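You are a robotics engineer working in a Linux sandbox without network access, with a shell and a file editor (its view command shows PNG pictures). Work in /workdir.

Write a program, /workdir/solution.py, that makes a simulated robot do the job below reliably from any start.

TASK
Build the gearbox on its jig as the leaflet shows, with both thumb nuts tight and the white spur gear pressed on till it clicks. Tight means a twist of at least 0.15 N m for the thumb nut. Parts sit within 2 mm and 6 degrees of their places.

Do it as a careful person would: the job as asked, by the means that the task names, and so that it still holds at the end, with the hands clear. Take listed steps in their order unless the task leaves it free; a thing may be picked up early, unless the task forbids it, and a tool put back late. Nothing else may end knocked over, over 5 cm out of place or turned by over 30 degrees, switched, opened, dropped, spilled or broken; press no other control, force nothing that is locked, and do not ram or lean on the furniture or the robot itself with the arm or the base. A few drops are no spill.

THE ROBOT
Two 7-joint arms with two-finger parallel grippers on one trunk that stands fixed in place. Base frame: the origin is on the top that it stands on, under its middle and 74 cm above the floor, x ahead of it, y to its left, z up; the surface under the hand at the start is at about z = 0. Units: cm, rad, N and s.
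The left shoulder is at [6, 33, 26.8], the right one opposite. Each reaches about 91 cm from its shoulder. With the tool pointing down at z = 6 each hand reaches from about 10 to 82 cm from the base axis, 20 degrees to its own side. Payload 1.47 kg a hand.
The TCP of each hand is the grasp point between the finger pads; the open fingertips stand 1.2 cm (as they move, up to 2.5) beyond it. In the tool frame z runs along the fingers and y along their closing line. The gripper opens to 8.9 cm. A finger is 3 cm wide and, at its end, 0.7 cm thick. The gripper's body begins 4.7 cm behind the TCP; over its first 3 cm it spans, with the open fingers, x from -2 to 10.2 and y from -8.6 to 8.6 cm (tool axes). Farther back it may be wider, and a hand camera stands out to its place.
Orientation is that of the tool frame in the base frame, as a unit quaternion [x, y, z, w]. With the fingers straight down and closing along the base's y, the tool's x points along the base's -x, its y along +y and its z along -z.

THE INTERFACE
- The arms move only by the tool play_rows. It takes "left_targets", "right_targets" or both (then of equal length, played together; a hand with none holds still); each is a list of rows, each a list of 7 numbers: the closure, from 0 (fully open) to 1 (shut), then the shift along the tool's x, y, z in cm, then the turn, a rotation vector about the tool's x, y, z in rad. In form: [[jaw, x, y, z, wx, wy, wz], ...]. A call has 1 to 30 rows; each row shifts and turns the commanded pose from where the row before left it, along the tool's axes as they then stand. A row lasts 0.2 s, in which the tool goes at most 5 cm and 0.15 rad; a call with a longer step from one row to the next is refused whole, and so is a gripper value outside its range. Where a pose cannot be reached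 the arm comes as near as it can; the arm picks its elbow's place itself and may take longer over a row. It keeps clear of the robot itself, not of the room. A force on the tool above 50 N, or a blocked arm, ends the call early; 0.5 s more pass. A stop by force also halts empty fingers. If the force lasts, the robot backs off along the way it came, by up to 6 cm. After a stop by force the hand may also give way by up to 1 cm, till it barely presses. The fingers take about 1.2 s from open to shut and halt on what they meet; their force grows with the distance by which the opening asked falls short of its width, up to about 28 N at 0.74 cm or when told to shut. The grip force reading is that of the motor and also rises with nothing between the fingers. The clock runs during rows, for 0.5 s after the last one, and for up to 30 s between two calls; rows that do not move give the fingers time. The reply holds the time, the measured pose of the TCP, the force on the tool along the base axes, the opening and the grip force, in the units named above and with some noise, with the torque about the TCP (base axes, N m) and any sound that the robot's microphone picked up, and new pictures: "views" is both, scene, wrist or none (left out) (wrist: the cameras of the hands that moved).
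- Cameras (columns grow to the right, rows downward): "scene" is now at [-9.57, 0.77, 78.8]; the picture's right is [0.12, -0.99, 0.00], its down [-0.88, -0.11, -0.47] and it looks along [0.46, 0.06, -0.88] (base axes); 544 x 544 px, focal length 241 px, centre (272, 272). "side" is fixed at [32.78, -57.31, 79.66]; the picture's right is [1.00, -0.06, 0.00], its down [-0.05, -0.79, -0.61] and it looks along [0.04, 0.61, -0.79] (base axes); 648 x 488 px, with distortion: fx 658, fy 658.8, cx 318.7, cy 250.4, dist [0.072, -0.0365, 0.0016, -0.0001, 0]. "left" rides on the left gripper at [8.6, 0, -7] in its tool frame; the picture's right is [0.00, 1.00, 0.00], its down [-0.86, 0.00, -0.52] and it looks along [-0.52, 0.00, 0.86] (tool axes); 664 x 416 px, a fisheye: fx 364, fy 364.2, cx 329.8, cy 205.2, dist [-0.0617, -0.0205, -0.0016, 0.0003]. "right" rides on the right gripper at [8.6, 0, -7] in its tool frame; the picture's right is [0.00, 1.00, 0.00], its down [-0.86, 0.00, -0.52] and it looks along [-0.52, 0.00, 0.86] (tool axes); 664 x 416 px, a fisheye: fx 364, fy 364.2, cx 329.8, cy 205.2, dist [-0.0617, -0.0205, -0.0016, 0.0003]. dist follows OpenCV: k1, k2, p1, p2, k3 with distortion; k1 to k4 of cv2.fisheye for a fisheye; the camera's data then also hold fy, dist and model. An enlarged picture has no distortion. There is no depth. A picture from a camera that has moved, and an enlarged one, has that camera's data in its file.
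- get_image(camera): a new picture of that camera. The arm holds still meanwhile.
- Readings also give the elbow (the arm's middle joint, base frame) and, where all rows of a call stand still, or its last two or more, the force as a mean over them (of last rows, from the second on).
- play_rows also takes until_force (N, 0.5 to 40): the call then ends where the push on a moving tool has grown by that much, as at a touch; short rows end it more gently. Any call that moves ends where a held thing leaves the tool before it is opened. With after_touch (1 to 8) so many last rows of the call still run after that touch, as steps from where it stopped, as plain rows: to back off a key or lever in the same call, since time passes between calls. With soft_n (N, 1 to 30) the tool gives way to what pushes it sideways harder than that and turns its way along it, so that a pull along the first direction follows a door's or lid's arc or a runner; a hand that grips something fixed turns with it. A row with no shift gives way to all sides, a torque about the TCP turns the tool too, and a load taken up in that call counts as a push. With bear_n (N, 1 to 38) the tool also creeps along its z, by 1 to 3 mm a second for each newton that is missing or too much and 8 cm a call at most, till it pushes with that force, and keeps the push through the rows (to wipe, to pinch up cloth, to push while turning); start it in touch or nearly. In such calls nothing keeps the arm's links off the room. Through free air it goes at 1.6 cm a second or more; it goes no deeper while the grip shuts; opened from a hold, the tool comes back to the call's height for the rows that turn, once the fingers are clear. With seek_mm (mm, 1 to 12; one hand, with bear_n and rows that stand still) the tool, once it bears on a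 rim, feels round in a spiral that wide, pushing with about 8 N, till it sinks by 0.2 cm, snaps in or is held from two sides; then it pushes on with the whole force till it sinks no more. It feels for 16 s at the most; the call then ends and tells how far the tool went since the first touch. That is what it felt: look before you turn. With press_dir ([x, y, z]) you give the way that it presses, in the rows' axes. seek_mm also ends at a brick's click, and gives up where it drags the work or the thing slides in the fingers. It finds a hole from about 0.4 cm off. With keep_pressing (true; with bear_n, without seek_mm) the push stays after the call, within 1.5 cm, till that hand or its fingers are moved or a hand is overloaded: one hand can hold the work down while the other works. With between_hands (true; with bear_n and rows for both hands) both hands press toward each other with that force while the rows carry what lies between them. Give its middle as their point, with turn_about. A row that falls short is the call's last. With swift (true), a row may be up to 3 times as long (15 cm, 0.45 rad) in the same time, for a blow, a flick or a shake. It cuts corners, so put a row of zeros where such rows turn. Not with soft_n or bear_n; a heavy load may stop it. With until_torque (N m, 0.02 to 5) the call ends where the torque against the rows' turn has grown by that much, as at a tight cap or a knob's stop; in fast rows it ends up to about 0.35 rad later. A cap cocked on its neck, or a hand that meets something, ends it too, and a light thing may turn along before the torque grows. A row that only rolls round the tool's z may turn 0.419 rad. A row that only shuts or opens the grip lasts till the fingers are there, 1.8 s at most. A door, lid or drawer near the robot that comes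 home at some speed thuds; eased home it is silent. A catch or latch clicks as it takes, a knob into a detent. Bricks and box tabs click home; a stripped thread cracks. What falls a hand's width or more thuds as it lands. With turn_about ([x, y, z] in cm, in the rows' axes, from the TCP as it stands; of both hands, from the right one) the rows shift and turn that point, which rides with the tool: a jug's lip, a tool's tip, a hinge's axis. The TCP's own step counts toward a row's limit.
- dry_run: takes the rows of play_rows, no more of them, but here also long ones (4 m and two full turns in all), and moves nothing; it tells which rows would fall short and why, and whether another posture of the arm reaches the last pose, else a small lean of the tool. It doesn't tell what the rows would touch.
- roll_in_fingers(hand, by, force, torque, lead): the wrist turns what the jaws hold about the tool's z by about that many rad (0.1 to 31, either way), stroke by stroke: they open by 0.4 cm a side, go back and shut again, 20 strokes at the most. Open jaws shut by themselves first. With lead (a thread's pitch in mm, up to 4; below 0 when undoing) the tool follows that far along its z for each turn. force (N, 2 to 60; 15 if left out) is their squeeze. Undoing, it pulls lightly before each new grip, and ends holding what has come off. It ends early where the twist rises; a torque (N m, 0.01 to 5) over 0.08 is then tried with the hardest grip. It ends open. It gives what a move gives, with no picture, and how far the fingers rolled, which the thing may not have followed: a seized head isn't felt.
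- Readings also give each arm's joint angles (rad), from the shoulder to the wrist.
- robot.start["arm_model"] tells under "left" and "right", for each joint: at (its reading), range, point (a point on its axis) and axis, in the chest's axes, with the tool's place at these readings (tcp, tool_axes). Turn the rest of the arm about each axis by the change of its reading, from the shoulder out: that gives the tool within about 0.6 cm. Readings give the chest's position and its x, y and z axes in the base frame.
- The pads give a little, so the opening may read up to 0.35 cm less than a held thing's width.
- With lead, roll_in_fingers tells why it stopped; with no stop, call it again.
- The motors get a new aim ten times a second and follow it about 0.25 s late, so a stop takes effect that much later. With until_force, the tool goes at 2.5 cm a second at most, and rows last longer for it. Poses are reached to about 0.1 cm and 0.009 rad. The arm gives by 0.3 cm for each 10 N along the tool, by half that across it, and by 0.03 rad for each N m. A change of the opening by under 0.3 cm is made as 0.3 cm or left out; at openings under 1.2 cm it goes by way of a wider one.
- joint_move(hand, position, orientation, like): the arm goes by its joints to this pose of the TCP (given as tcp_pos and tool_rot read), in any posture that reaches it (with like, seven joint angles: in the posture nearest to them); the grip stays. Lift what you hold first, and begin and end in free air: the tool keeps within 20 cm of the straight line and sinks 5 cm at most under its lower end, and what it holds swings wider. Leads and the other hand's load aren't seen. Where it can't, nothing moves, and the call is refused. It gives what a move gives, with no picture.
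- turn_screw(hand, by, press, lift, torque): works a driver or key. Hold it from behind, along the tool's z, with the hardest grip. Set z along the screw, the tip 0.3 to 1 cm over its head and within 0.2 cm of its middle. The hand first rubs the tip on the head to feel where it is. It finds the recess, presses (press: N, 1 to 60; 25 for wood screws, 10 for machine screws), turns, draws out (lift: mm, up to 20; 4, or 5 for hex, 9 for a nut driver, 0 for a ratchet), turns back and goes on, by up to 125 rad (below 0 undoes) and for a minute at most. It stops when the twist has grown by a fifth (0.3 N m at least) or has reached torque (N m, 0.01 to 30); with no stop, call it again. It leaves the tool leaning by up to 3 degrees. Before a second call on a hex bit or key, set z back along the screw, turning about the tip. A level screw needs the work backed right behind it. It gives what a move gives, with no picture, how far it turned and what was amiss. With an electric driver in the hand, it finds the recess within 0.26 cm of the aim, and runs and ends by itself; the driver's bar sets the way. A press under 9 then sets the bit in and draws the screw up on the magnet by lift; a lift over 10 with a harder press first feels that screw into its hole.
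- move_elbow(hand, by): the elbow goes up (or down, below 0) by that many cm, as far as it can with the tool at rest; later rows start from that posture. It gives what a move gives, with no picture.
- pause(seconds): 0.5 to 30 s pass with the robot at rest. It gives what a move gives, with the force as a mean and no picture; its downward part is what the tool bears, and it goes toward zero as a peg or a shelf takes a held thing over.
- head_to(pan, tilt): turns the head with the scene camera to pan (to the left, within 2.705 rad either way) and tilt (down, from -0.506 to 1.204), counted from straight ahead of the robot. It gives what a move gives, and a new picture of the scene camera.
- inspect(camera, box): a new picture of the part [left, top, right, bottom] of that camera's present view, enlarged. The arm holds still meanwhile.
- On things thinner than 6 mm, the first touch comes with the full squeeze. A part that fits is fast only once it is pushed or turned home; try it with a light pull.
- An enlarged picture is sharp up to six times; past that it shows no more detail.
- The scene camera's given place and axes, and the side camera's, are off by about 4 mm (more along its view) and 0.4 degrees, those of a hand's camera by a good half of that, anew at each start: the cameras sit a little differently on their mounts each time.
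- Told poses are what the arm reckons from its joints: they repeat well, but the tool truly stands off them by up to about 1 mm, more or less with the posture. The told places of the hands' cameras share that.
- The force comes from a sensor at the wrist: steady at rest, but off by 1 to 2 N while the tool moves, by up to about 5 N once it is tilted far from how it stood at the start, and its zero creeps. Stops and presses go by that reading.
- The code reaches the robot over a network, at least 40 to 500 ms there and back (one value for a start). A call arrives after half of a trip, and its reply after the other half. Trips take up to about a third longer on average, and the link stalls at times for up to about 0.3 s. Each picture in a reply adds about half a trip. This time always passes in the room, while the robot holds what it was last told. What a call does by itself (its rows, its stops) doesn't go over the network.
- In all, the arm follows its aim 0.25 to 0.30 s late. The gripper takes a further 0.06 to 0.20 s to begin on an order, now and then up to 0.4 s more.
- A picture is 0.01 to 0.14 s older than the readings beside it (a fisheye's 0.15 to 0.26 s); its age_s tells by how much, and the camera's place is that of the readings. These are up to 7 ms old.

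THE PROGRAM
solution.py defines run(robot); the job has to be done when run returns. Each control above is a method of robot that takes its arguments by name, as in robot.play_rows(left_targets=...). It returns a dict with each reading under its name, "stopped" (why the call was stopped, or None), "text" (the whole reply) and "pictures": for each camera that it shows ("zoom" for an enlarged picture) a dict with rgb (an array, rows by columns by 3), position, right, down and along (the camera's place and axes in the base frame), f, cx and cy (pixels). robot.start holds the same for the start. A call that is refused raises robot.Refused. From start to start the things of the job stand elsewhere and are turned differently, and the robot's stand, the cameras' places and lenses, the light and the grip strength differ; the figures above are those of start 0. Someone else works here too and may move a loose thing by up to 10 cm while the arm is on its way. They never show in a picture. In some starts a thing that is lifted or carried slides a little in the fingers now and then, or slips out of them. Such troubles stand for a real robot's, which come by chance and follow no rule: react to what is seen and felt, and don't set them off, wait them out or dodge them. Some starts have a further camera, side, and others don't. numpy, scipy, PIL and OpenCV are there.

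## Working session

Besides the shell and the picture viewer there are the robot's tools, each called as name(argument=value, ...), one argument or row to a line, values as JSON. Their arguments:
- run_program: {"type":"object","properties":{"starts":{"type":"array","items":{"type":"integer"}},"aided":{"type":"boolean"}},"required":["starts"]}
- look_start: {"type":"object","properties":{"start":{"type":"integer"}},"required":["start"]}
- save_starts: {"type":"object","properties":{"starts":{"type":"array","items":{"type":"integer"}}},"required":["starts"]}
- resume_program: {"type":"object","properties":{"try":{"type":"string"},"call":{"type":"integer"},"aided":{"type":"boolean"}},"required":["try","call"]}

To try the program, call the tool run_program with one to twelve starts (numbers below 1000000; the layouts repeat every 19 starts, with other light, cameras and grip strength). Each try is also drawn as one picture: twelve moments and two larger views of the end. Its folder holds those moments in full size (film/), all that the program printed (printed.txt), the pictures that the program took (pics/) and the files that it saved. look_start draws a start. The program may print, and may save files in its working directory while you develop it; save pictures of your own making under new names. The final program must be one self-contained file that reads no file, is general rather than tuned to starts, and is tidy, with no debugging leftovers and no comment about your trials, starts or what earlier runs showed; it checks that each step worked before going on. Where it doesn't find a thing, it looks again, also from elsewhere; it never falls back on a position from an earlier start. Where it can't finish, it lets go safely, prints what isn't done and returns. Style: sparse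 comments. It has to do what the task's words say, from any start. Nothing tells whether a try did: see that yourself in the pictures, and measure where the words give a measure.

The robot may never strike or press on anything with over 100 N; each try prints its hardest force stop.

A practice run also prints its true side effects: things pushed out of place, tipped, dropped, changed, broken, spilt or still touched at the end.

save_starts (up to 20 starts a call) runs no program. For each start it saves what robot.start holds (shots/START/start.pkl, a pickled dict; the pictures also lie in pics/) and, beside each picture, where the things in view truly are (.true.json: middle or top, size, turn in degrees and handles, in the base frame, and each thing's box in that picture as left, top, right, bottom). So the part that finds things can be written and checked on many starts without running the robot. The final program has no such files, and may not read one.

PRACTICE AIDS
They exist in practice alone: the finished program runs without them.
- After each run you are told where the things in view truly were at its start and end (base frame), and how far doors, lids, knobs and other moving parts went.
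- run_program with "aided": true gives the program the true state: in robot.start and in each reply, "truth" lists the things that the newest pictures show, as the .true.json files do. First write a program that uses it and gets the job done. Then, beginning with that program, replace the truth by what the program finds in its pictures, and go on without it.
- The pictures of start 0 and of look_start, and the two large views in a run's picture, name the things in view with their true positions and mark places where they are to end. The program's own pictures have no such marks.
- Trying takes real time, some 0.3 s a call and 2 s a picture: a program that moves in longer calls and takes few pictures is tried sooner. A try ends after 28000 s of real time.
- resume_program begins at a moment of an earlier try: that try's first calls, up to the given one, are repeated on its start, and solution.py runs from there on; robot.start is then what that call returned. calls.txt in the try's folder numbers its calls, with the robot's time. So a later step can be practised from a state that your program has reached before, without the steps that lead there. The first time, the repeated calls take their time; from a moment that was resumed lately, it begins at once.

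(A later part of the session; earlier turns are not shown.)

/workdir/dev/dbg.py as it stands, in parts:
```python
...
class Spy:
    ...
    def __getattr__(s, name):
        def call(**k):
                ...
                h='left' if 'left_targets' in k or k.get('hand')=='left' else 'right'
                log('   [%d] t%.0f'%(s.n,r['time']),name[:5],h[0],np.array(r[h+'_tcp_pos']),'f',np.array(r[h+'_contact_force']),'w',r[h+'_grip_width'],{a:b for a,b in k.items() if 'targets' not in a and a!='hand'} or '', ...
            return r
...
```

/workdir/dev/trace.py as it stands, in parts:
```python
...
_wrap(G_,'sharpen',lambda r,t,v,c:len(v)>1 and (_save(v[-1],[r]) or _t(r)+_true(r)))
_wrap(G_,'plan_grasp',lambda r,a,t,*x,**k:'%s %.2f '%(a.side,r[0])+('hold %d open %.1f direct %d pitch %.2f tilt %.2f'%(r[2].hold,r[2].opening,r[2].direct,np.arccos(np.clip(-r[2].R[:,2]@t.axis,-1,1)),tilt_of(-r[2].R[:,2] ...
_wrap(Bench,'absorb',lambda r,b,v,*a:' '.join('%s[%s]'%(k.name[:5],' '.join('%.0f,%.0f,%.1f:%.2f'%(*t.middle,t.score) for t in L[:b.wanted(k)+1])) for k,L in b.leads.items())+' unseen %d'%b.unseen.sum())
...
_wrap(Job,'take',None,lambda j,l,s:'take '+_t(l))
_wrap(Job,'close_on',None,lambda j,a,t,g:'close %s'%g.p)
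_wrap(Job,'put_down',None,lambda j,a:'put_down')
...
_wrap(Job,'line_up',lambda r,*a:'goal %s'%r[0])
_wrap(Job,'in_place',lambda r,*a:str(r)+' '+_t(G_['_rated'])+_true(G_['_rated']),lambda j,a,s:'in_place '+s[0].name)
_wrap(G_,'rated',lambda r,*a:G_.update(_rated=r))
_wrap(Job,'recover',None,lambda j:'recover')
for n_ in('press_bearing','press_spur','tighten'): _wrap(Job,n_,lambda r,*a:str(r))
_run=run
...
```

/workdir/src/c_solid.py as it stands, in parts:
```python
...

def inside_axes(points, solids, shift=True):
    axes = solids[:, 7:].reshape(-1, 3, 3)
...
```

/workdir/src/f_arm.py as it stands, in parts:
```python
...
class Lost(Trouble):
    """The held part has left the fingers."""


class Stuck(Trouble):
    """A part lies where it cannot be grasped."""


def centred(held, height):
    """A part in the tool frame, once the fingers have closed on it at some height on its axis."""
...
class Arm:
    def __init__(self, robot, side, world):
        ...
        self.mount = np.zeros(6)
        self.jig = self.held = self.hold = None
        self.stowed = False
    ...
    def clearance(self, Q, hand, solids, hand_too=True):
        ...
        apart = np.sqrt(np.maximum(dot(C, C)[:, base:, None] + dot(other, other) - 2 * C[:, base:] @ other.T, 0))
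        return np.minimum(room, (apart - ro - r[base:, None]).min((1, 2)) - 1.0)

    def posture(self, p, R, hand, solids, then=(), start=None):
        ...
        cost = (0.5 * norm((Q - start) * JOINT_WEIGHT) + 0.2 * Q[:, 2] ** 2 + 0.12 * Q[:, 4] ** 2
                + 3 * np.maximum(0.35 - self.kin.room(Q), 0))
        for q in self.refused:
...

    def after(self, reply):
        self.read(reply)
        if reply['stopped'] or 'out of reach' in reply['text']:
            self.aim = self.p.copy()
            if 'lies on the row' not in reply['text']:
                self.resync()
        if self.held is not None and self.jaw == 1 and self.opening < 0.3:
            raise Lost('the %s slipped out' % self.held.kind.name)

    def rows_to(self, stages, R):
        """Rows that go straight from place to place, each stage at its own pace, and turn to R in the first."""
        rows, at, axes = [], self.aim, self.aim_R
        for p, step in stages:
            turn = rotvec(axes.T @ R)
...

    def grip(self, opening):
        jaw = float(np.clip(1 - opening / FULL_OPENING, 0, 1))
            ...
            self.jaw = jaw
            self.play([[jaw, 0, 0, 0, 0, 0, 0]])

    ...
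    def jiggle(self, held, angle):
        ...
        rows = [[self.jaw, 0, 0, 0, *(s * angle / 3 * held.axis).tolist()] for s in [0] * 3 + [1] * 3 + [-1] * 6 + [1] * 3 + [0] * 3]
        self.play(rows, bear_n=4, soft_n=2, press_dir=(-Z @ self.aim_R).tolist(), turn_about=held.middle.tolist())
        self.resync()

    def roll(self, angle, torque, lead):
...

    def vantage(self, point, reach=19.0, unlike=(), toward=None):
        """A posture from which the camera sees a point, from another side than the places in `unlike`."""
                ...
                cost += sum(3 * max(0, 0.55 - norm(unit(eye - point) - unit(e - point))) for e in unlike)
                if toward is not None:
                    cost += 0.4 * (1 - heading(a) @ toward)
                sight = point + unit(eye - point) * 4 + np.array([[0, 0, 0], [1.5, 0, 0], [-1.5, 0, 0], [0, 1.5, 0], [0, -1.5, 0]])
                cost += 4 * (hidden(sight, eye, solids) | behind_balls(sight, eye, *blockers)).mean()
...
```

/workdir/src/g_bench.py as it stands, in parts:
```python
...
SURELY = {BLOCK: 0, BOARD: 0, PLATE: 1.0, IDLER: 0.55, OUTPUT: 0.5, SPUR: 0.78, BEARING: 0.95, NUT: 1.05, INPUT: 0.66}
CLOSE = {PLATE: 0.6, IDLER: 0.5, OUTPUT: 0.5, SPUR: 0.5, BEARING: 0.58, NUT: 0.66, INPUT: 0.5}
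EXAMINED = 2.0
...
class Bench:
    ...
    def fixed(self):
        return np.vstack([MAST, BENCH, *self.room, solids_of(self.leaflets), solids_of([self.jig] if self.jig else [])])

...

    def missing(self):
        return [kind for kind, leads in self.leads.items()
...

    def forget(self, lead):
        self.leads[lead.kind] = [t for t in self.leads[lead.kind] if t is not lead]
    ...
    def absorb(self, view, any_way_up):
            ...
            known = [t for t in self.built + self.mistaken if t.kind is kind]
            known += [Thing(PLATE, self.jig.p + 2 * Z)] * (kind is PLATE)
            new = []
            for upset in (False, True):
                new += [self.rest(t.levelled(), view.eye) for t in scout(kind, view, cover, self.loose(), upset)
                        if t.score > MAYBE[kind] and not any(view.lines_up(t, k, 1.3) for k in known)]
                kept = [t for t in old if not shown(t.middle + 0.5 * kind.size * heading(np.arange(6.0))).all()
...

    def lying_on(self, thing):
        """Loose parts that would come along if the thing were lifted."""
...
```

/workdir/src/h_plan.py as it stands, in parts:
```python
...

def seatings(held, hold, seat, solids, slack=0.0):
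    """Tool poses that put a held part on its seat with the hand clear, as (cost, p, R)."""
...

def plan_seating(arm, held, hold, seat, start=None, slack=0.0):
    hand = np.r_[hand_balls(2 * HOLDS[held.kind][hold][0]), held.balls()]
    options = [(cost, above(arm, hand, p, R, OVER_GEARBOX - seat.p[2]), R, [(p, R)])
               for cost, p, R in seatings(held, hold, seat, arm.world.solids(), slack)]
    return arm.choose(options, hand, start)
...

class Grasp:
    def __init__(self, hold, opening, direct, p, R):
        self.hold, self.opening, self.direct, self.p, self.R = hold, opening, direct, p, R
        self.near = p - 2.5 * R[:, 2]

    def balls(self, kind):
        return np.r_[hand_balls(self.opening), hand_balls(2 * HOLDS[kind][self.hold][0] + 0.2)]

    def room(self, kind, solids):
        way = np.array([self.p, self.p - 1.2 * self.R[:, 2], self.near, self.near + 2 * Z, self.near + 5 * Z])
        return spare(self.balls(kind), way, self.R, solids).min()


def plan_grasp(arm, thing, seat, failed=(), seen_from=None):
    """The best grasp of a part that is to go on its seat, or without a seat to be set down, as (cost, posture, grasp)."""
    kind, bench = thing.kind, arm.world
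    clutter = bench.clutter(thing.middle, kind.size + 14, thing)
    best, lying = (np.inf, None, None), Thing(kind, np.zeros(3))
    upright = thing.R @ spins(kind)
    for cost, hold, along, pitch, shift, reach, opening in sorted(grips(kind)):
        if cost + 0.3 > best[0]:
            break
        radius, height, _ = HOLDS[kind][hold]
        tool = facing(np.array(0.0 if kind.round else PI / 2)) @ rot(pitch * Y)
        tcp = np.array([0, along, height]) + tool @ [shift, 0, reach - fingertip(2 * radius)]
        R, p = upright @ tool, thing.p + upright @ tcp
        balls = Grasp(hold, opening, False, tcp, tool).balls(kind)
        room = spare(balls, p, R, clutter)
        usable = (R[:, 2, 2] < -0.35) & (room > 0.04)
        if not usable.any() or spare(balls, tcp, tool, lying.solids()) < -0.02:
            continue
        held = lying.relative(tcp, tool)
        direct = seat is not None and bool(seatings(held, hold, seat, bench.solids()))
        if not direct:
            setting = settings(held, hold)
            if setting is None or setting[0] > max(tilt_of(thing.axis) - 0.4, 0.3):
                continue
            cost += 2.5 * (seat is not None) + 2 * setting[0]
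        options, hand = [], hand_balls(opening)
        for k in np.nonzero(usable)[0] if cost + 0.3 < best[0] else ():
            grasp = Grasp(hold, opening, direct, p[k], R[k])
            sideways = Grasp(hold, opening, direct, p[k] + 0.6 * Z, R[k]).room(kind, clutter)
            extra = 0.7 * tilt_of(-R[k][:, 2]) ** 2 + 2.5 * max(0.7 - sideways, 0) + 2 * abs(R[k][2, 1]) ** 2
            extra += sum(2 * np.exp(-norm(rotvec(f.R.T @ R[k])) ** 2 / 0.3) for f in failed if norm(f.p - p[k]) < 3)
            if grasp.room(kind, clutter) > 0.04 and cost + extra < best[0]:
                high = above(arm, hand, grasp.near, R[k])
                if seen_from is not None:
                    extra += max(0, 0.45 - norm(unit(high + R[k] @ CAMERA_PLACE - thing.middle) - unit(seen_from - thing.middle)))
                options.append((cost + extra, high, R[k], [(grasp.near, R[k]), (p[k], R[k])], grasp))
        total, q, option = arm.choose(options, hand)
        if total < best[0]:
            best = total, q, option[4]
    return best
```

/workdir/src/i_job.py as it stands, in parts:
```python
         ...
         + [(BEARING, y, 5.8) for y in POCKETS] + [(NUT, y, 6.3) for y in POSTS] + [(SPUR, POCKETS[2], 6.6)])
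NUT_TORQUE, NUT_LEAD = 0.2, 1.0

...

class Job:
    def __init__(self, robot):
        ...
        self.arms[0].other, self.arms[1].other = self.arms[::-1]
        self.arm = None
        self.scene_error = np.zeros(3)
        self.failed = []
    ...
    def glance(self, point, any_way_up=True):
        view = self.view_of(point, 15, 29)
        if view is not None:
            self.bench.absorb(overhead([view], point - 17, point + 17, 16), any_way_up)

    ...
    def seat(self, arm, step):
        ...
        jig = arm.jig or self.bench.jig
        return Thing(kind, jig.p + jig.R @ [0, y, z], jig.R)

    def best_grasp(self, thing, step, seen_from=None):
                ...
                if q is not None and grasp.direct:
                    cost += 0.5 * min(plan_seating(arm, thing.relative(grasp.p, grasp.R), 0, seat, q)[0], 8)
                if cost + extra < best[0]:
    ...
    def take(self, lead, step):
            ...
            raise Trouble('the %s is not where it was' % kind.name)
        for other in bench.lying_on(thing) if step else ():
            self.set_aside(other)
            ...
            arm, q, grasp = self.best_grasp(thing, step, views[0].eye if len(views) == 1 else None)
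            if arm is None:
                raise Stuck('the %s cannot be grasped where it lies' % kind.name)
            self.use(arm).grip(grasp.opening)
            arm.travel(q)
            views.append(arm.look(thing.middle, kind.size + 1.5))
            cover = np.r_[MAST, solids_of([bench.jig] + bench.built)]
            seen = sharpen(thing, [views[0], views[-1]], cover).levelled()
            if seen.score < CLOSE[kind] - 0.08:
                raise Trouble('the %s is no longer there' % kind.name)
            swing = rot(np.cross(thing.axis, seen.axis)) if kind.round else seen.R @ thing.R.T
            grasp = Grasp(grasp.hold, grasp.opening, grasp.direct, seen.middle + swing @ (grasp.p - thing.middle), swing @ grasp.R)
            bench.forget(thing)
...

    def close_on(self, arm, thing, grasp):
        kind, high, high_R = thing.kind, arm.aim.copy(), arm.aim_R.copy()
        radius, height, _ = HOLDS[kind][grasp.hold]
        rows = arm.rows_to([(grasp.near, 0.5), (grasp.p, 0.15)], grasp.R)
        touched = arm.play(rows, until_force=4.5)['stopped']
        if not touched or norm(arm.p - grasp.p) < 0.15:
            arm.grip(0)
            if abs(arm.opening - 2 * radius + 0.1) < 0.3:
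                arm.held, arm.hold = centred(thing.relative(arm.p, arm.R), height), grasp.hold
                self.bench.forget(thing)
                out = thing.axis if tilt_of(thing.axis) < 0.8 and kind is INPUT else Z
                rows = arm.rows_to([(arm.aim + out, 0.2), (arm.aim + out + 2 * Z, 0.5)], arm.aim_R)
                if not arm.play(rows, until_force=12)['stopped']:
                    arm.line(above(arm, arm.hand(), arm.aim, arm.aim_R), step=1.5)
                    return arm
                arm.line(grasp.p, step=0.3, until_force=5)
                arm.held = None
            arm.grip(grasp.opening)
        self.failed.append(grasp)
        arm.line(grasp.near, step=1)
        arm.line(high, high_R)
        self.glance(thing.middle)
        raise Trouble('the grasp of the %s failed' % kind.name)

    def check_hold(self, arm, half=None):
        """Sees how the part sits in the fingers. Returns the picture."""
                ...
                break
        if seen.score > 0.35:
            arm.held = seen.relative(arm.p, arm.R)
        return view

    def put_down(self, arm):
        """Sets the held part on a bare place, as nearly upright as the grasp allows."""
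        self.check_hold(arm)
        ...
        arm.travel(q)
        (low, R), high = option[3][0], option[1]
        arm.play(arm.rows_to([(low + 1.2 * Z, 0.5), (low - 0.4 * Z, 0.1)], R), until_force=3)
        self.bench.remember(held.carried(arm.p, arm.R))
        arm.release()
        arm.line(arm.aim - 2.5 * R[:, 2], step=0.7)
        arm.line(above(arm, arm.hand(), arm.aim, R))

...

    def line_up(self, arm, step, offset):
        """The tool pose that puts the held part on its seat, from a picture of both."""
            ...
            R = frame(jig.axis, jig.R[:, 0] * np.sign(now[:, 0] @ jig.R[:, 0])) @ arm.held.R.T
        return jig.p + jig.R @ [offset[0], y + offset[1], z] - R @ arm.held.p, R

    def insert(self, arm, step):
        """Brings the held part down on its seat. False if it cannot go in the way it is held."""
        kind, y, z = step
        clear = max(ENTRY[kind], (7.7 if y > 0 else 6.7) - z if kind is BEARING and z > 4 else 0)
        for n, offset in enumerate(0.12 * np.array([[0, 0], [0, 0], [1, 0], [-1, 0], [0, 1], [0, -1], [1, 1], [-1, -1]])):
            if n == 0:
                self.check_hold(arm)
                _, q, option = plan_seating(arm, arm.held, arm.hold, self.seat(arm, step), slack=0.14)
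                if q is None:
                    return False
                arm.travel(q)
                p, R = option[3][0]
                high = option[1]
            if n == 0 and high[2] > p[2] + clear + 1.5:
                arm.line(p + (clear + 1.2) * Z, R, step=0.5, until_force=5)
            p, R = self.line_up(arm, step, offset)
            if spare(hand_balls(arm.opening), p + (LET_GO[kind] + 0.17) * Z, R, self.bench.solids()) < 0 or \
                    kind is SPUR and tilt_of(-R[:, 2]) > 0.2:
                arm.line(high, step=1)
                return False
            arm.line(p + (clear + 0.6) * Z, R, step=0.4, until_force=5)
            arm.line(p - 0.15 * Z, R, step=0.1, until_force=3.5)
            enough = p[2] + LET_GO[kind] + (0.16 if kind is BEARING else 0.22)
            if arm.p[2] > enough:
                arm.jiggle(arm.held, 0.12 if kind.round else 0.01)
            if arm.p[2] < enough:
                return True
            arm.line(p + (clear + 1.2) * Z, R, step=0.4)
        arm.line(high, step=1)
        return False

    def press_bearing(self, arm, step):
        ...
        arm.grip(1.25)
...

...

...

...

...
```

```bash
cd /workdir; python3 - <<'E'
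import sys; sys.path.insert(0,'tools')
from ed import *
sub('c',"BENCH = ","# The robot keeps its hands out of these spaces round the arms' feet.\nKEEP_OUT = np.vstack([drum(7.3, 3.4, 14, 7.3, y) for y in (-33, 33)])\nBENCH = ")
sub('c',"def inside_axes","""def grown(solids, by):
    return solids + np.r_[0, 0, 0, [by] * 4, [0] * 9]


def inside_axes""")
# ---- arm
sub('f',"(apart - ro - r[base:, None]).min((1, 2)) - 1.0)","(apart - ro - r[base:, None]).min((1, 2)) - (1.8 if hand_too else 1.0))")
sub('f',"+ 3 * np.maximum(0.35 - self.kin.room(Q), 0))","+ 3 * np.maximum(0.35 - self.kin.room(Q), 0) + 3 * np.maximum(0.3 - np.abs(Q[:, 5]), 0))")
sub('f',"self.jig = self.held = self.hold = None","self.jig = self.held = self.taken = self.hold = None")
sub('f','''    """The held part has left the fingers."""
''','''    """The held part has left the fingers."""

    def __init__(self, thing):
        super().__init__('the %s slipped out' % thing.kind.name)
        self.place = thing.middle * [1, 1, 0]
''')
fn('f','after','''
    def after(self, reply):
        self.read(reply)
        if reply['stopped'] or 'out of reach' in reply['text']:
            self.aim = self.p.copy()
            if 'lies on the row' not in reply['text']:
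                self.resync()
        if self.held is not None and self.jaw == 1:
            if reply['stopped']:
                self.read(self.robot.pause(seconds=0.6))
            if self.opening < 2 * HOLDS[self.held.kind][self.hold][0] - 0.55:
                raise Lost(self.held.carried(self.p, self.R))
''')
fn('f','bear','''
    def bear(self, force):
        """Pushes down for a while, giving way sideways, and eases off again."""
        reply = self.push(force, self.still(12), soft_n=2)
        self.push(1.5, self.still(6))
        return reply

    def still(self, n):
        return [[self.jaw, 0, 0, 0, 0, 0, 0]] * n

    def push(self, force, rows, **options):
        reply = self.play(rows, bear_n=force, press_dir=(-Z @ self.aim_R).tolist(), **options)
        self.resync()
        return reply
''')
sub('f',"""        self.play(rows, bear_n=4, soft_n=2, press_dir=(-Z @ self.aim_R).tolist(), turn_about=held.middle.tolist())
        self.resync()
""","""        self.push(4, rows, soft_n=2, turn_about=held.middle.tolist())
""")
sub('f',"self.play([[jaw, 0, 0, 0, 0, 0, 0]])","self.play(self.still(1))")
sub('f',"def vantage(self, point, reach=19.0, unlike=(), toward=None):","def vantage(self, point, reach=19.0, unlike=()):")
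sub('f',"""                if toward is not None:
                    cost += 0.4 * (1 - heading(a) @ toward)
""","")
# ---- bench
sub('g',"return np.vstack([MAST, BENCH, *self.room,","return np.vstack([MAST, KEEP_OUT, BENCH, *self.room,")
sub('g',"SPUR: 0.5, BEARING: 0.58, NUT: 0.66, INPUT: 0.5}","SPUR: 0.56, BEARING: 0.58, NUT: 0.66, INPUT: 0.47}")
fn('g','clutter','''
    def clutter(self, near, reach, but=None, margin=0.0):
        """The solids within reach of a point."""
        solids = np.r_[self.solids(), grown(solids_of(t for t in self.loose() if t is not but), margin)]
        return solids[[distance(near, s[None]) < reach for s in solids]]
''')
sub('g',"""    def missing(self):""","""    def parts(self, but=None):
        \"\"\"The loose parts of the gearbox that were surely seen.\"\"\"
        return [t for t in self.loose() if t is not but and t.kind in CLOSE and t.score > SURELY[t.kind]]

    def missing(self):""")
sub('g',"""            known += [Thing(PLATE, self.jig.p + 2 * Z)] * (kind is PLATE)
""","""            known += [Thing(PLATE, self.jig.p + 2 * Z + y * Y) for y in (-2, 0, 2) if kind is PLATE]
""")
sub('g',"not any(view.lines_up(t, k, 1.3) for k in known)]","not any(view.lines_up(t, k, 1.3 if kind.round else 2.5) for k in known)]")
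fn('g','lying_on','''
    def over(self, thing, within):
        """Loose parts that the thing would meet if it were lifted."""
        balls = np.vstack([thing.balls() + [0, 0, up, 0] for up in np.arange(0.5, 6, 0.5)])
        return [t for t in self.parts(thing) if (distance(balls[:, :3], t.solids()) - balls[:, 3]).min() < within]
''')
# ---- plan
sub('h',"for cost, p, R in seatings(held, hold, seat, arm.world.solids(), slack)]","for cost, p, R in seatings(held, hold, seat, arm.world.clutter(seat.p, 16, but, 0.4), slack)]")
sub('h',"def plan_seating(arm, held, hold, seat, start=None, slack=0.0):","""def in_the_way(bench, seat):
    \"\"\"Loose parts that keep a part or the hand from a seat.\"\"\"
    held = Thing(seat.kind, np.zeros(3)).relative(*grip_pose(seat.kind, 0, 0, 0, 0, HOLDS[seat.kind][0][2]))
    return bench.over(seat.shifted(-0.5 * Z), 0.3) + [t for t in bench.parts() if not seatings(held, 0, seat, grown(t.solids(), 0.4))]


def plan_seating(arm, held, hold, seat, start=None, but=None, slack=0.0):""")
sub('h',"def seatings(held,","""def grip_pose(kind, hold, along, pitch, shift, reach):
    \"\"\"Where the tool is when it holds a part, in the part's axes.\"\"\"
    radius, height, _ = HOLDS[kind][hold]
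    tool = facing(np.array(0.0 if kind.round else PI / 2)) @ rot(pitch * Y)
    return np.array([0, along, height]) + tool @ [shift, 0, reach - fingertip(2 * radius)], tool


def seatings(held,""")
fn('h','Grasp','''
class Grasp:
    """The hand comes in along its fingers from `near`. After a long way in, it also leaves that way."""

    def __init__(self, hold, opening, direct, p, R, back=2.5):
        self.hold, self.opening, self.direct, self.p, self.R, self.back = hold, opening, direct, p, R, back
        self.near = p - back * R[:, 2]
        self.exit = self.near + Z if back > 2.5 else p + 3 * Z

    def moved(self, p, R):
        return Grasp(self.hold, self.opening, self.direct, p, R, self.back)

    def room(self, kind, solids):
        way = np.r_[np.linspace(self.p, self.near, int(self.back + 0.5)), np.linspace(self.p + Z, self.exit, 3),
                    [self.near + 2 * Z, self.near + 5 * Z, self.exit + 3 * Z]]
        return spare(grasp_balls(kind, self.hold, self.opening), way, self.R, solids).min()


def grasp_balls(kind, hold, opening):
    return np.r_[hand_balls(opening), hand_balls(2 * HOLDS[kind][hold][0] + 0.2)]
''')
fn('h','plan_grasp','''
def plan_grasp(arm, thing, seat, failed=(), seen_from=None):
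    """The best grasp of a part that is to go on its seat, or without a seat to be set down, as (cost, posture, grasp)."""
    kind, bench = thing.kind, arm.world
    clutter = bench.clutter(thing.middle, kind.size + 16, thing)
    at_seat = seat and bench.clutter(seat.p, 16, thing, 0.4)
    best, upright = (np.inf, None, None), thing.R @ spins(kind)
    for cost, hold, along, pitch, shift, reach, opening in sorted(grips(kind)):
        if cost + 0.3 > best[0]:
            break
        tcp, tool = grip_pose(kind, hold, along, pitch, shift, reach)
        R, p, radius = upright @ tool, thing.p + upright @ tcp, HOLDS[kind][hold][0]
        balls, wider = grasp_balls(kind, hold, opening), kind.solids[kind.solids[:, 3] > radius + 0.01]
        usable = (R[:, 2, 2] < -0.35) & (spare(balls, p, R, clutter) > 0.04)
        if (not usable.any() or spare(balls, tcp, tool, kind.solids) < -0.02
                or spare(hand_balls(2 * radius), tcp, tool, wider) < 0.1 + 0.15 * abs(np.sin(pitch))):
            continue
        held = Thing(kind, np.zeros(3)).relative(tcp, tool)
        direct = seat is not None and bool(seatings(held, hold, seat, at_seat))
        if not direct:
            setting = settings(held, hold)
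            if setting is None or setting[0] > max(tilt_of(thing.axis) - 0.4, 0.3):
                continue
            cost += 2.5 * (seat is not None) + 2 * setting[0]
        options, hand = [], hand_balls(opening)
        for k in np.nonzero(usable)[0] if cost + 0.3 < best[0] else ():
            extra = 0.7 * tilt_of(-R[k][:, 2]) ** 2 + 2 * abs(R[k][2, 1]) ** 2
            extra += sum(2 * np.exp(-norm(rotvec(f.R.T @ R[k])) ** 2 / 0.3) for f in failed if norm(f.p - p[k]) < 3)
            ways = (Grasp(hold, opening, direct, p[k], R[k], back) for back in (2.5, 6) if cost + extra < best[0])
            grasp = next((g for g in ways if g.room(kind, clutter) > 0.04), None)
            if grasp is not None:
                extra += 2.5 * max(0.7 - grasp.moved(p[k] + 0.6 * Z, R[k]).room(kind, clutter), 0) + 0.1 * (grasp.back - 2.5)
                high = above(arm, hand, grasp.near, R[k])
                if seen_from is not None:
                    extra += max(0, 0.45 - norm(unit(high + R[k] @ CAMERA_PLACE - thing.middle) - unit(seen_from - thing.middle)))
                if cost + extra < best[0]:
                    options.append((cost + extra, high, R[k], [(grasp.near, R[k]), (p[k], R[k])], grasp))
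        total, q, option = arm.choose(options, hand)
        if total < best[0]:
            best = total, q, option[4]
    return best
''')
# ---- job
sub('i',"        self.arm = None\n","        self.arm = self.last_view = None\n")
sub('i',"thing.relative(grasp.p, grasp.R), 0, seat, q)[0], 8)","thing.relative(grasp.p, grasp.R), 0, seat, q, thing)[0], 8)")
sub('i',"for other in bench.lying_on(thing) if step else ():","for other in bench.over(thing, -0.1) if step else ():")
sub('i',"""            if arm is None:
                raise Stuck('the %s cannot be grasped where it lies' % kind.name)
""","""            if arm is None:
                for other in sorted(bench.parts(thing), key=lambda t: norm(t.middle - thing.middle))[:step is not None]:
                    if distance(thing.middle, other.solids()) < kind.size + 3:
                        self.set_aside(other)
                        return self.take(thing, step)
                thing.score = SURELY[kind] + 0.01
                raise Trouble('the %s cannot be grasped where it lies' % kind.name)
""")
sub('f','''class Stuck(Trouble):
    """A part lies where it cannot be grasped."""


''','')
sub('i',"Grasp(grasp.hold, grasp.opening, grasp.direct, seen.middle + swing @ (grasp.p - thing.middle), swing @ grasp.R)","grasp.moved(seen.middle + swing @ (grasp.p - thing.middle), swing @ grasp.R)")
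fn('i','close_on','''
    def close_on(self, arm, thing, grasp):
        kind, high, high_R = thing.kind, arm.aim.copy(), arm.aim_R.copy()
        radius, height, _ = HOLDS[kind][grasp.hold]
        rows = arm.rows_to([(grasp.near, 0.5), (grasp.p - 2.4 * grasp.R[:, 2], 0.5), (grasp.p, 0.15)], grasp.R)
        arm.play(rows, until_force=4.5)
        if norm(arm.p - grasp.p) < (0.15 if arm.reply['stopped'] else 0.35):
            arm.grip(0)
            if abs(arm.opening - 2 * radius + 0.1) < 0.3:
                arm.held = arm.taken = centred(thing.relative(arm.p, arm.R), height)
                arm.hold = grasp.hold
                self.bench.forget(thing)
                out = thing.axis if tilt_of(thing.axis) < 0.8 and kind is INPUT else Z
                if not arm.play(arm.rows_to([(arm.aim + out, 0.2), (grasp.exit + out - Z, 0.5)], arm.aim_R), until_force=12)['stopped']:
                    arm.line(above(arm, arm.hand(), arm.aim, arm.aim_R), step=1.5)
                    return arm
                arm.line(grasp.p, step=0.3, until_force=5)
                arm.held = None
            arm.grip(grasp.opening)
        self.failed.append(grasp)
        arm.line(grasp.near, step=1)
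        arm.line(high, high_R)
        self.glance(thing.middle)
        raise Trouble('the grasp of the %s failed' % kind.name)
''')
sub('i',"""        if seen.score > 0.35:
            arm.held = seen.relative(arm.p, arm.R)
        return view
""","""        if seen.score > 0.35:
            ray = frame(seen.middle - view.eye, arm.R[:, 0])
            seen = seen.shifted(likely_depth(seen, arm.taken.carried(arm.p, arm.R), HOLDS[seen.kind][arm.hold][1], ray[:, 2]))
            arm.held = settle(seen, [view], [0.1, 0.03, 0, 0.03, 0.1, 0.03], NOTHING, ray, (0.06, 0.05, 0.04)).relative(arm.p, arm.R)
        return view
""")
sub('i',"class Job:",'''def likely_depth(seen, taken, height, ray):
    """A shift along the line of sight: a held part tends to stay where it was taken, or else to slide down."""
    slid = seen.p + height * seen.axis - taken.p - height * taken.axis
    plain = norm(np.cross(slid, ray))
    trust = (np.array([0.04, 0.04, 0.06]) + plain * np.array([0.5, 0.5, 2])) ** -2
    return -ray * (trust @ (slid * ray)) / (trust @ ray ** 2 + (0.3 if seen.kind is INPUT else 0.12) ** -2)


class Job:''')
sub('i',"""        arm.line(arm.aim - 2.5 * R[:, 2], step=0.7)
        arm.line(above(arm, arm.hand(), arm.aim, R))""","""        arm.line(arm.aim - 2.5 * R[:, 2], step=0.7)
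        arm.rise()""")
sub('i',"        (low, R), high = option[3][0], option[1]\n","        low, R = option[3][0]\n")
sub('i',"""                    arm.line(above(arm, arm.hand(), arm.aim, arm.aim_R), step=1.5)
""","""                    arm.rise()
""")
sub('f',"    def grip(self, opening):",'''    def rise(self, least=0.0):
        self.line(above(self, self.hand(), self.aim, self.aim_R, least), step=1.5)

    def grip(self, opening):''')
fn('i','insert','''
    def insert(self, arm, step):
        """Brings the held part down on its seat. False if it cannot go in the way it is held."""
        kind, y, z = step
        clear = max(ENTRY[kind], (7.7 if y > 0 else 6.7) - z if kind is BEARING and z > 4 else 0)
        self.check_hold(arm)
        _, q, option = plan_seating(arm, arm.held, arm.hold, self.seat(arm, step), slack=0.14)
        if q is None:
            return False
        arm.travel(q)
        high, (p, R) = option[1], option[3][0]
        if high[2] > p[2] + clear + 1.5:
            arm.line(p + (clear + 1.2) * Z, R, step=0.5, until_force=5)
        for offset in 0.12 * np.array([[0, 0], [0, 0], [1, 0], [-1, 0], [2, 0], [-2, 0], [0, 1], [0, -1]]):
            p, R = self.line_up(arm, step)
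            p = p + frame(Z, R[:, 0])[:, :2] @ offset
            if (spare(hand_balls(arm.opening), p + (LET_GO[kind] + 0.17) * Z, R, self.bench.solids()) < 0
                    or kind is SPUR and tilt_of(-R[:, 2]) > 0.2):
                break
            if kind in (IDLER, INPUT):
                p = self.mesh(arm, p, R)
            else:
                arm.line(p + (clear + 0.6) * Z, R, step=0.4, until_force=5)
                arm.line(p - 0.15 * Z, R, step=0.1, until_force=3.5)
            enough = p[2] + LET_GO[kind] + (0.16 if kind is BEARING else 0.22)
            if arm.p[2] > enough:
                arm.jiggle(arm.held, 0.12 if kind.round else 0.01)
            if arm.p[2] < enough:
                return True
            arm.line(p + (clear + 1.2) * Z, R, step=0.4)
        arm.line(high, step=1)
        return False

    def mesh(self, arm, p, R):
        """Sets a gear on its bearing just beside its neighbour, and slides it into mesh. Returns the seating as felt."""
        foot, turned = p + R @ arm.held.p, rot(-0.25 * Z) @ R
        ray = foot - arm.camera(p, R)[0]
        beside = foot + 0.4 * arm.jig.R[:, 1] + 0.6 * Z - turned @ arm.held.p
        arm.line(beside + 0.9 * Z, turned, step=0.4, until_force=5)
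        if arm.line(beside - 0.5 * Z, turned, step=0.08, until_force=3)['stopped'] and abs(arm.p[2] - beside[2]) < 0.45:
            p = p + 0.8 * (arm.p[2] - beside[2]) * ray / ray[2]
        arm.push(2.5, arm.rows_to([(np.r_[p[:2], arm.aim[2]], 0.04)], R) + arm.still(10))
        return p
''')
sub('i',"def line_up(self, arm, step, offset):","def line_up(self, arm, step):")
sub('i',"jig.R @ [offset[0], y + offset[1], z]","jig.R @ [0, y, z]")
fn('i','press_bearing','''
    def hover(self, arm, step, height, opening, turn=0.0):
        """Brings the empty hand over a seat, fingers down. Returns where its tips will be at some height above that."""
        seat, hand = self.seat(arm, step).p, hand_balls(opening)
        up = (fingertip(min(opening, 2)) + height) * Z
        arm.grip(opening)
        arm.rise()
        poses = [[(seat + up, facing(a + t)) for t in (0, turn, 0, -turn)] for a in np.arange(12) * PI / 6]
        clutter = self.bench.clutter(seat, 16, margin=0.4)
        options = [(0, above(arm, hand, *then[0]), then[0][1], then) for then in poses
                   if spare(hand, seat + up + 0.2 * Z, then[0][1], clutter) > 0]
        q = arm.choose(options, hand)[1]
        if q is None:
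            raise Trouble('no room for the hand')
        arm.travel(q)
        jig = self.assembly(arm, arm.look(seat, 6))
        return jig.p + jig.R @ [0, *step[1:]] + up

    def press_bearing(self, arm, step):
        """Pushes a released bearing home with the fingertips, one each side of its bore."""
        top = self.seat(arm, step).p + (BEARING.height + fingertip(1.2)) * Z
        arm.line(arm.aim + 1.5 * Z, step=0.7)
        arm.line(top + 1.0 * Z, frame(-Z, arm.R[:, 0]), step=0.5, until_force=5)
        arm.grip(1.25)
        arm.line(top - 0.3 * Z, step=0.1, until_force=5)
        if arm.p[2] > top[2] + 0.12:
            arm.bear(14)
        return arm.p[2] < top[2] + 0.14
''')
fn('i','tighten','''
    def tighten(self, arm, step):
        """Runs a released nut down its stud and tightens it."""
        low = self.hover(arm, step, 0.85, 3.0, 0.8)
        if arm.line(low, step=0.25, until_force=4.5)['stopped']:
            return False
        for _ in range(6):
            reply = arm.roll(25, NUT_TORQUE, NUT_LEAD)
            if reply['stopped']:
                return 'torque asked' in reply['stopped'] and arm.p[2] < low[2] - 0.35
        return False
''')
fn('i','in_place','''
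    def height_on_seat(self, arm, step, heights=(0.0,)):
        """How far above its seat the camera finds a part, if it sits straight there."""
        kind, y, z = step
        view = arm.look(self.seat(arm, step).middle, kind.size + (2.5 if kind.round else 0.5))
        jig = self.assembly(arm, view)
        seat, cover = Thing(kind, jig.p + jig.R @ [0, y, z], jig.R), solids_of([jig] + self.bench.built)
        found = [refine(seat.shifted(up * Z), [view], cover, [0.05, 0.05, 0.1] + [0.04 if kind.round else 0.01] * 3) for up in heights]
        found = [rated(settle(t, [view], [0.04, 0.04, 0.3, 0.1, 0.1, 0.1], cover), view, cover) for t in found]
        seen = max(found, key=lambda t: t.score).relative(seat.p, seat.R)
        return seen.p[2] if seen.score > SEATED[kind] and norm(seen.p[:2]) < 0.25 and tilt_of(seen.axis) < 0.1 else np.inf
''')
sub('i',"NUT_TORQUE, NUT_LEAD","SEATED = {BEARING: 0.45, OUTPUT: 0.4, IDLER: 0.4, INPUT: 0.4, PLATE: 0.45, NUT: 0.5, SPUR: 0.4}\nNUT_TORQUE, NUT_LEAD")
fn('i','mount','''
    def mount(self, step):
        kind, lead = step[0], None
        for other in in_the_way(self.bench, self.seat(self.arm, step))[:2]:
            if other.kind is kind:
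                lead = other
            elif other in self.bench.loose():
                self.set_aside(other)
        arm = self.take(lead or self.find(kind), step)
        if not self.insert(arm, step):
            self.put_down(arm)
            raise Trouble('the %s had to be set down' % kind.name)
        done = kind is not SPUR or self.press_spur(arm)
        arm.release()
        if kind is BEARING:
            done = self.press_bearing(arm, step)
        if kind is NUT:
            done = self.tighten(arm, step)
        self.confirm(arm, step, done)

    def confirm(self, arm, step, done):
        arm.line(arm.aim + 1.5 * Z, step=0.5)
        arm.rise(12.5 - arm.aim[2] + 3 * (step[2] > 4))
        if not (done and abs(self.height_on_seat(arm, step)) < 0.25):
            raise Trouble('the %s is not in its place' % step[0].name)
        self.bench.built.append(self.seat(arm, step))

    def make_good(self, step):
        """After a mishap, finishes off a part that is on its seat already. False if there is none."""
        kind, seat = step[0], self.seat(self.arm, step)
        if not self.visit(seat.middle, 19 if kind.round else 23):
            return False
        arm = self.arm
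        height = self.height_on_seat(arm, step, (0, 0.4, 0.8))
        if height > {BEARING: 0.55, NUT: 1.1, SPUR: 1.0}.get(kind, 0.25):
            self.examine(Thing(kind, seat.p, seat.R, EXAMINED), tries=1)
            return False
        self.bench.leads[kind] = [t for t in self.bench.leads[kind] if norm(t.middle - seat.middle) > 1.9]
        done = True
        if kind is BEARING:
            self.hover(arm, step, BEARING.height, 1.25)
            done = self.press_bearing(arm, step)
        if kind is NUT:
            done = self.tighten(arm, step)
        if kind is SPUR:
            arm.line(self.hover(arm, step, 0.6, 2.3) - 0.2 * Z, step=0.15, until_force=4.5)
            self.press_spur(arm)
        self.confirm(arm, step, done)
        return True
''')
fn('i','recover','''
    def recover(self, trouble):
        """Brings the working hand into free air and empties it, and looks where a part has fallen."""
        arm = self.arm
        for _ in range(4 if arm else 0):
            try:
                if isinstance(trouble, Lost):
                    arm.held = None
                arm.rise()
                if arm.held is not None:
                    self.put_down(arm)
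                if isinstance(trouble, Lost):
                    self.glance(trouble.thing.middle * [1, 1, 0])
                    if trouble.thing.kind in self.bench.missing():
                        self.survey()
                return
            except (Trouble, self.robot.Refused) as more:
                trouble = more
''')
sub('f',"self.place = thing.middle * [1, 1, 0]","self.thing = thing")
sub('i',"""            for attempt in range(7):
                try:
                    self.mount(step)
                    break
                except (Trouble, self.robot.Refused) as trouble:
                    print('%s: %s' % (describe(step), trouble))
                    self.recover()
""","""            for attempt in range(9):
                try:
                    if not (attempt % 4 and self.make_good(step)):
                        self.mount(step)
                    break
                except (Trouble, self.robot.Refused) as trouble:
                    print('%s: %s' % (describe(step), trouble))
                    self.recover(trouble)
""")
sub('i',"""    try:
        job.recover()
        for arm""","""        job.recover(trouble)
    try:
        for arm""")
fn('i','view_of','''
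    def visit(self, point, reach, arms=None, unlike=()):
        """Brings a hand camera to see a place. False if neither can be brought there."""
        for arm in arms or self.by_nearness(point):
            if arm.vantage(point, reach, unlike)[1] is not None:
                self.use(arm).travel(arm.vantage(point, reach, unlike)[1])
                return True
        return False
''')
sub('i',"""        view = self.view_of(point, 15, 29)
        if view is not None:
            self.bench.absorb(overhead([view], point - 17""","""        if self.visit(point, 29):
            self.bench.absorb(overhead([self.arm.look(point, 15)], point - 17""")
fn('i','examine','''
    def examine(self, lead, arms=None, tries=2):
        """The part as a hand camera finds it near a lead, or None."""
        bench, kind = self.bench, lead.kind
        eyes = []
        while len(eyes) < tries and self.visit(lead.middle, 19 if kind.round else 23, arms, eyes):
            view = self.arm.look(lead.middle, kind.size + 2.3)
            eyes.append(view.eye)
            cover = np.r_[MAST, solids_of([bench.jig] + bench.built)]
            thing = locate(lead, view, 2.2, (0, bench.support(lead.middle, 3)), cover)
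            if thing.score > CLOSE[kind] and bench.plausible(thing):
                bench.forget(lead)
                self.last_view = view
                return bench.remember(thing)
            if thing.score < CLOSE[kind] - 0.15:
                break
        bench.forget(lead)
        if lead.score < SURELY[kind] + 0.1:
            bench.mistaken.append(lead)
        return None
''')
sub('g',"    def forget(self, lead):",'''    def plausible(self, thing):
        """Whether a thing is neither one of those built in nor sunk in them."""
        balls = thing.balls()
        return (all(t.kind is not thing.kind or norm(t.middle - thing.middle) > 1 for t in self.built)
                and np.median(distance(balls[:, :3], np.r_[BENCH, solids_of([self.jig] + self.built)])) > -0.3)

    def forget(self, lead):''')
sub('dev/trace.py',"_wrap(Job,'in_place',lambda r,*a:str(r)+","_wrap(Job,'height_on_seat',lambda r,*a:'%.2f'%r+")
sub('dev/trace.py',"lambda j,a,s:'in_place '+s[0].name)","lambda j,a,s,*x:'in_place '+s[0].name)")
sub('dev/trace.py',"lambda j:'recover')","lambda j,t:'recover')\n_wrap(Job,'make_good',lambda r,*a:str(r),lambda j,s:'make_good')\n_wrap(Job,'mesh',lambda r,j,a,p,R:'felt %s'%(r-p))")
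sub('dev/dbg.py',"if 'targets' not in a and a!='hand'}","if 'targets' not in a and a not in('hand','press_dir','turn_about')}")
E
tools/build.sh; grep -h "in_place:" runs/01[67]*/log.txt | sed -E 's/.*(True|False) (.....).*s([0-9.]+) TRUE.*/\2 \1 \3/' | sort | awk '{k=$1" "$2; if(k!=p) printf "\n%s:",k; p=k; printf " %s",$NF}'
```

```text
beari True: 0.86 0.86 0.86 0.86 0.87 0.87 0.88 0.88 0.90 0.90 0.90 0.90 0.91 0.91 0.91 0.92 0.92 0.93 0.93 0.93
idler True: 0.78 0.80 0.80 0.80
input False: 0.70
input True: 0.73 0.74 0.75
outpu True: 0.71 0.75 0.77 0.78
spur True: 0.70
thumb True: 0.48 0.77
top p: 0.90 0.92 0.92Traceback (most recent call last):
  File "<stdin>", line 334, in <module>
  File "/workdir/tools/ed.py", line 4, in sub
    s=open(f).read(); assert s.count(a)==1,(f,a[:60],s.count(a)); open(f,'w').write(s.replace(a,b))
                             ^^^^^^^^^^^^^
AssertionError: ('/workdir/src/i_job.py', 'NUT_TORQUE, NUT_LEAD', 2)
Traceback (most recent call last):
  File "<string>", line 2, in <module>
    import time; t=time.time(); s=open('/workdir/solution.py').read().replace("open('log.txt', 'w')",'None'); exec(s); print('ok',len(s.split(chr(10))),'lines %.1fs'%(time.time()-t))
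                                                                                                              ~~~~^^^
  File "<string>", line 1958, in <module>
  File "<string>", line 1927, in _wrap
AttributeError: type object 'Job' has no attribute 'in_place'
```

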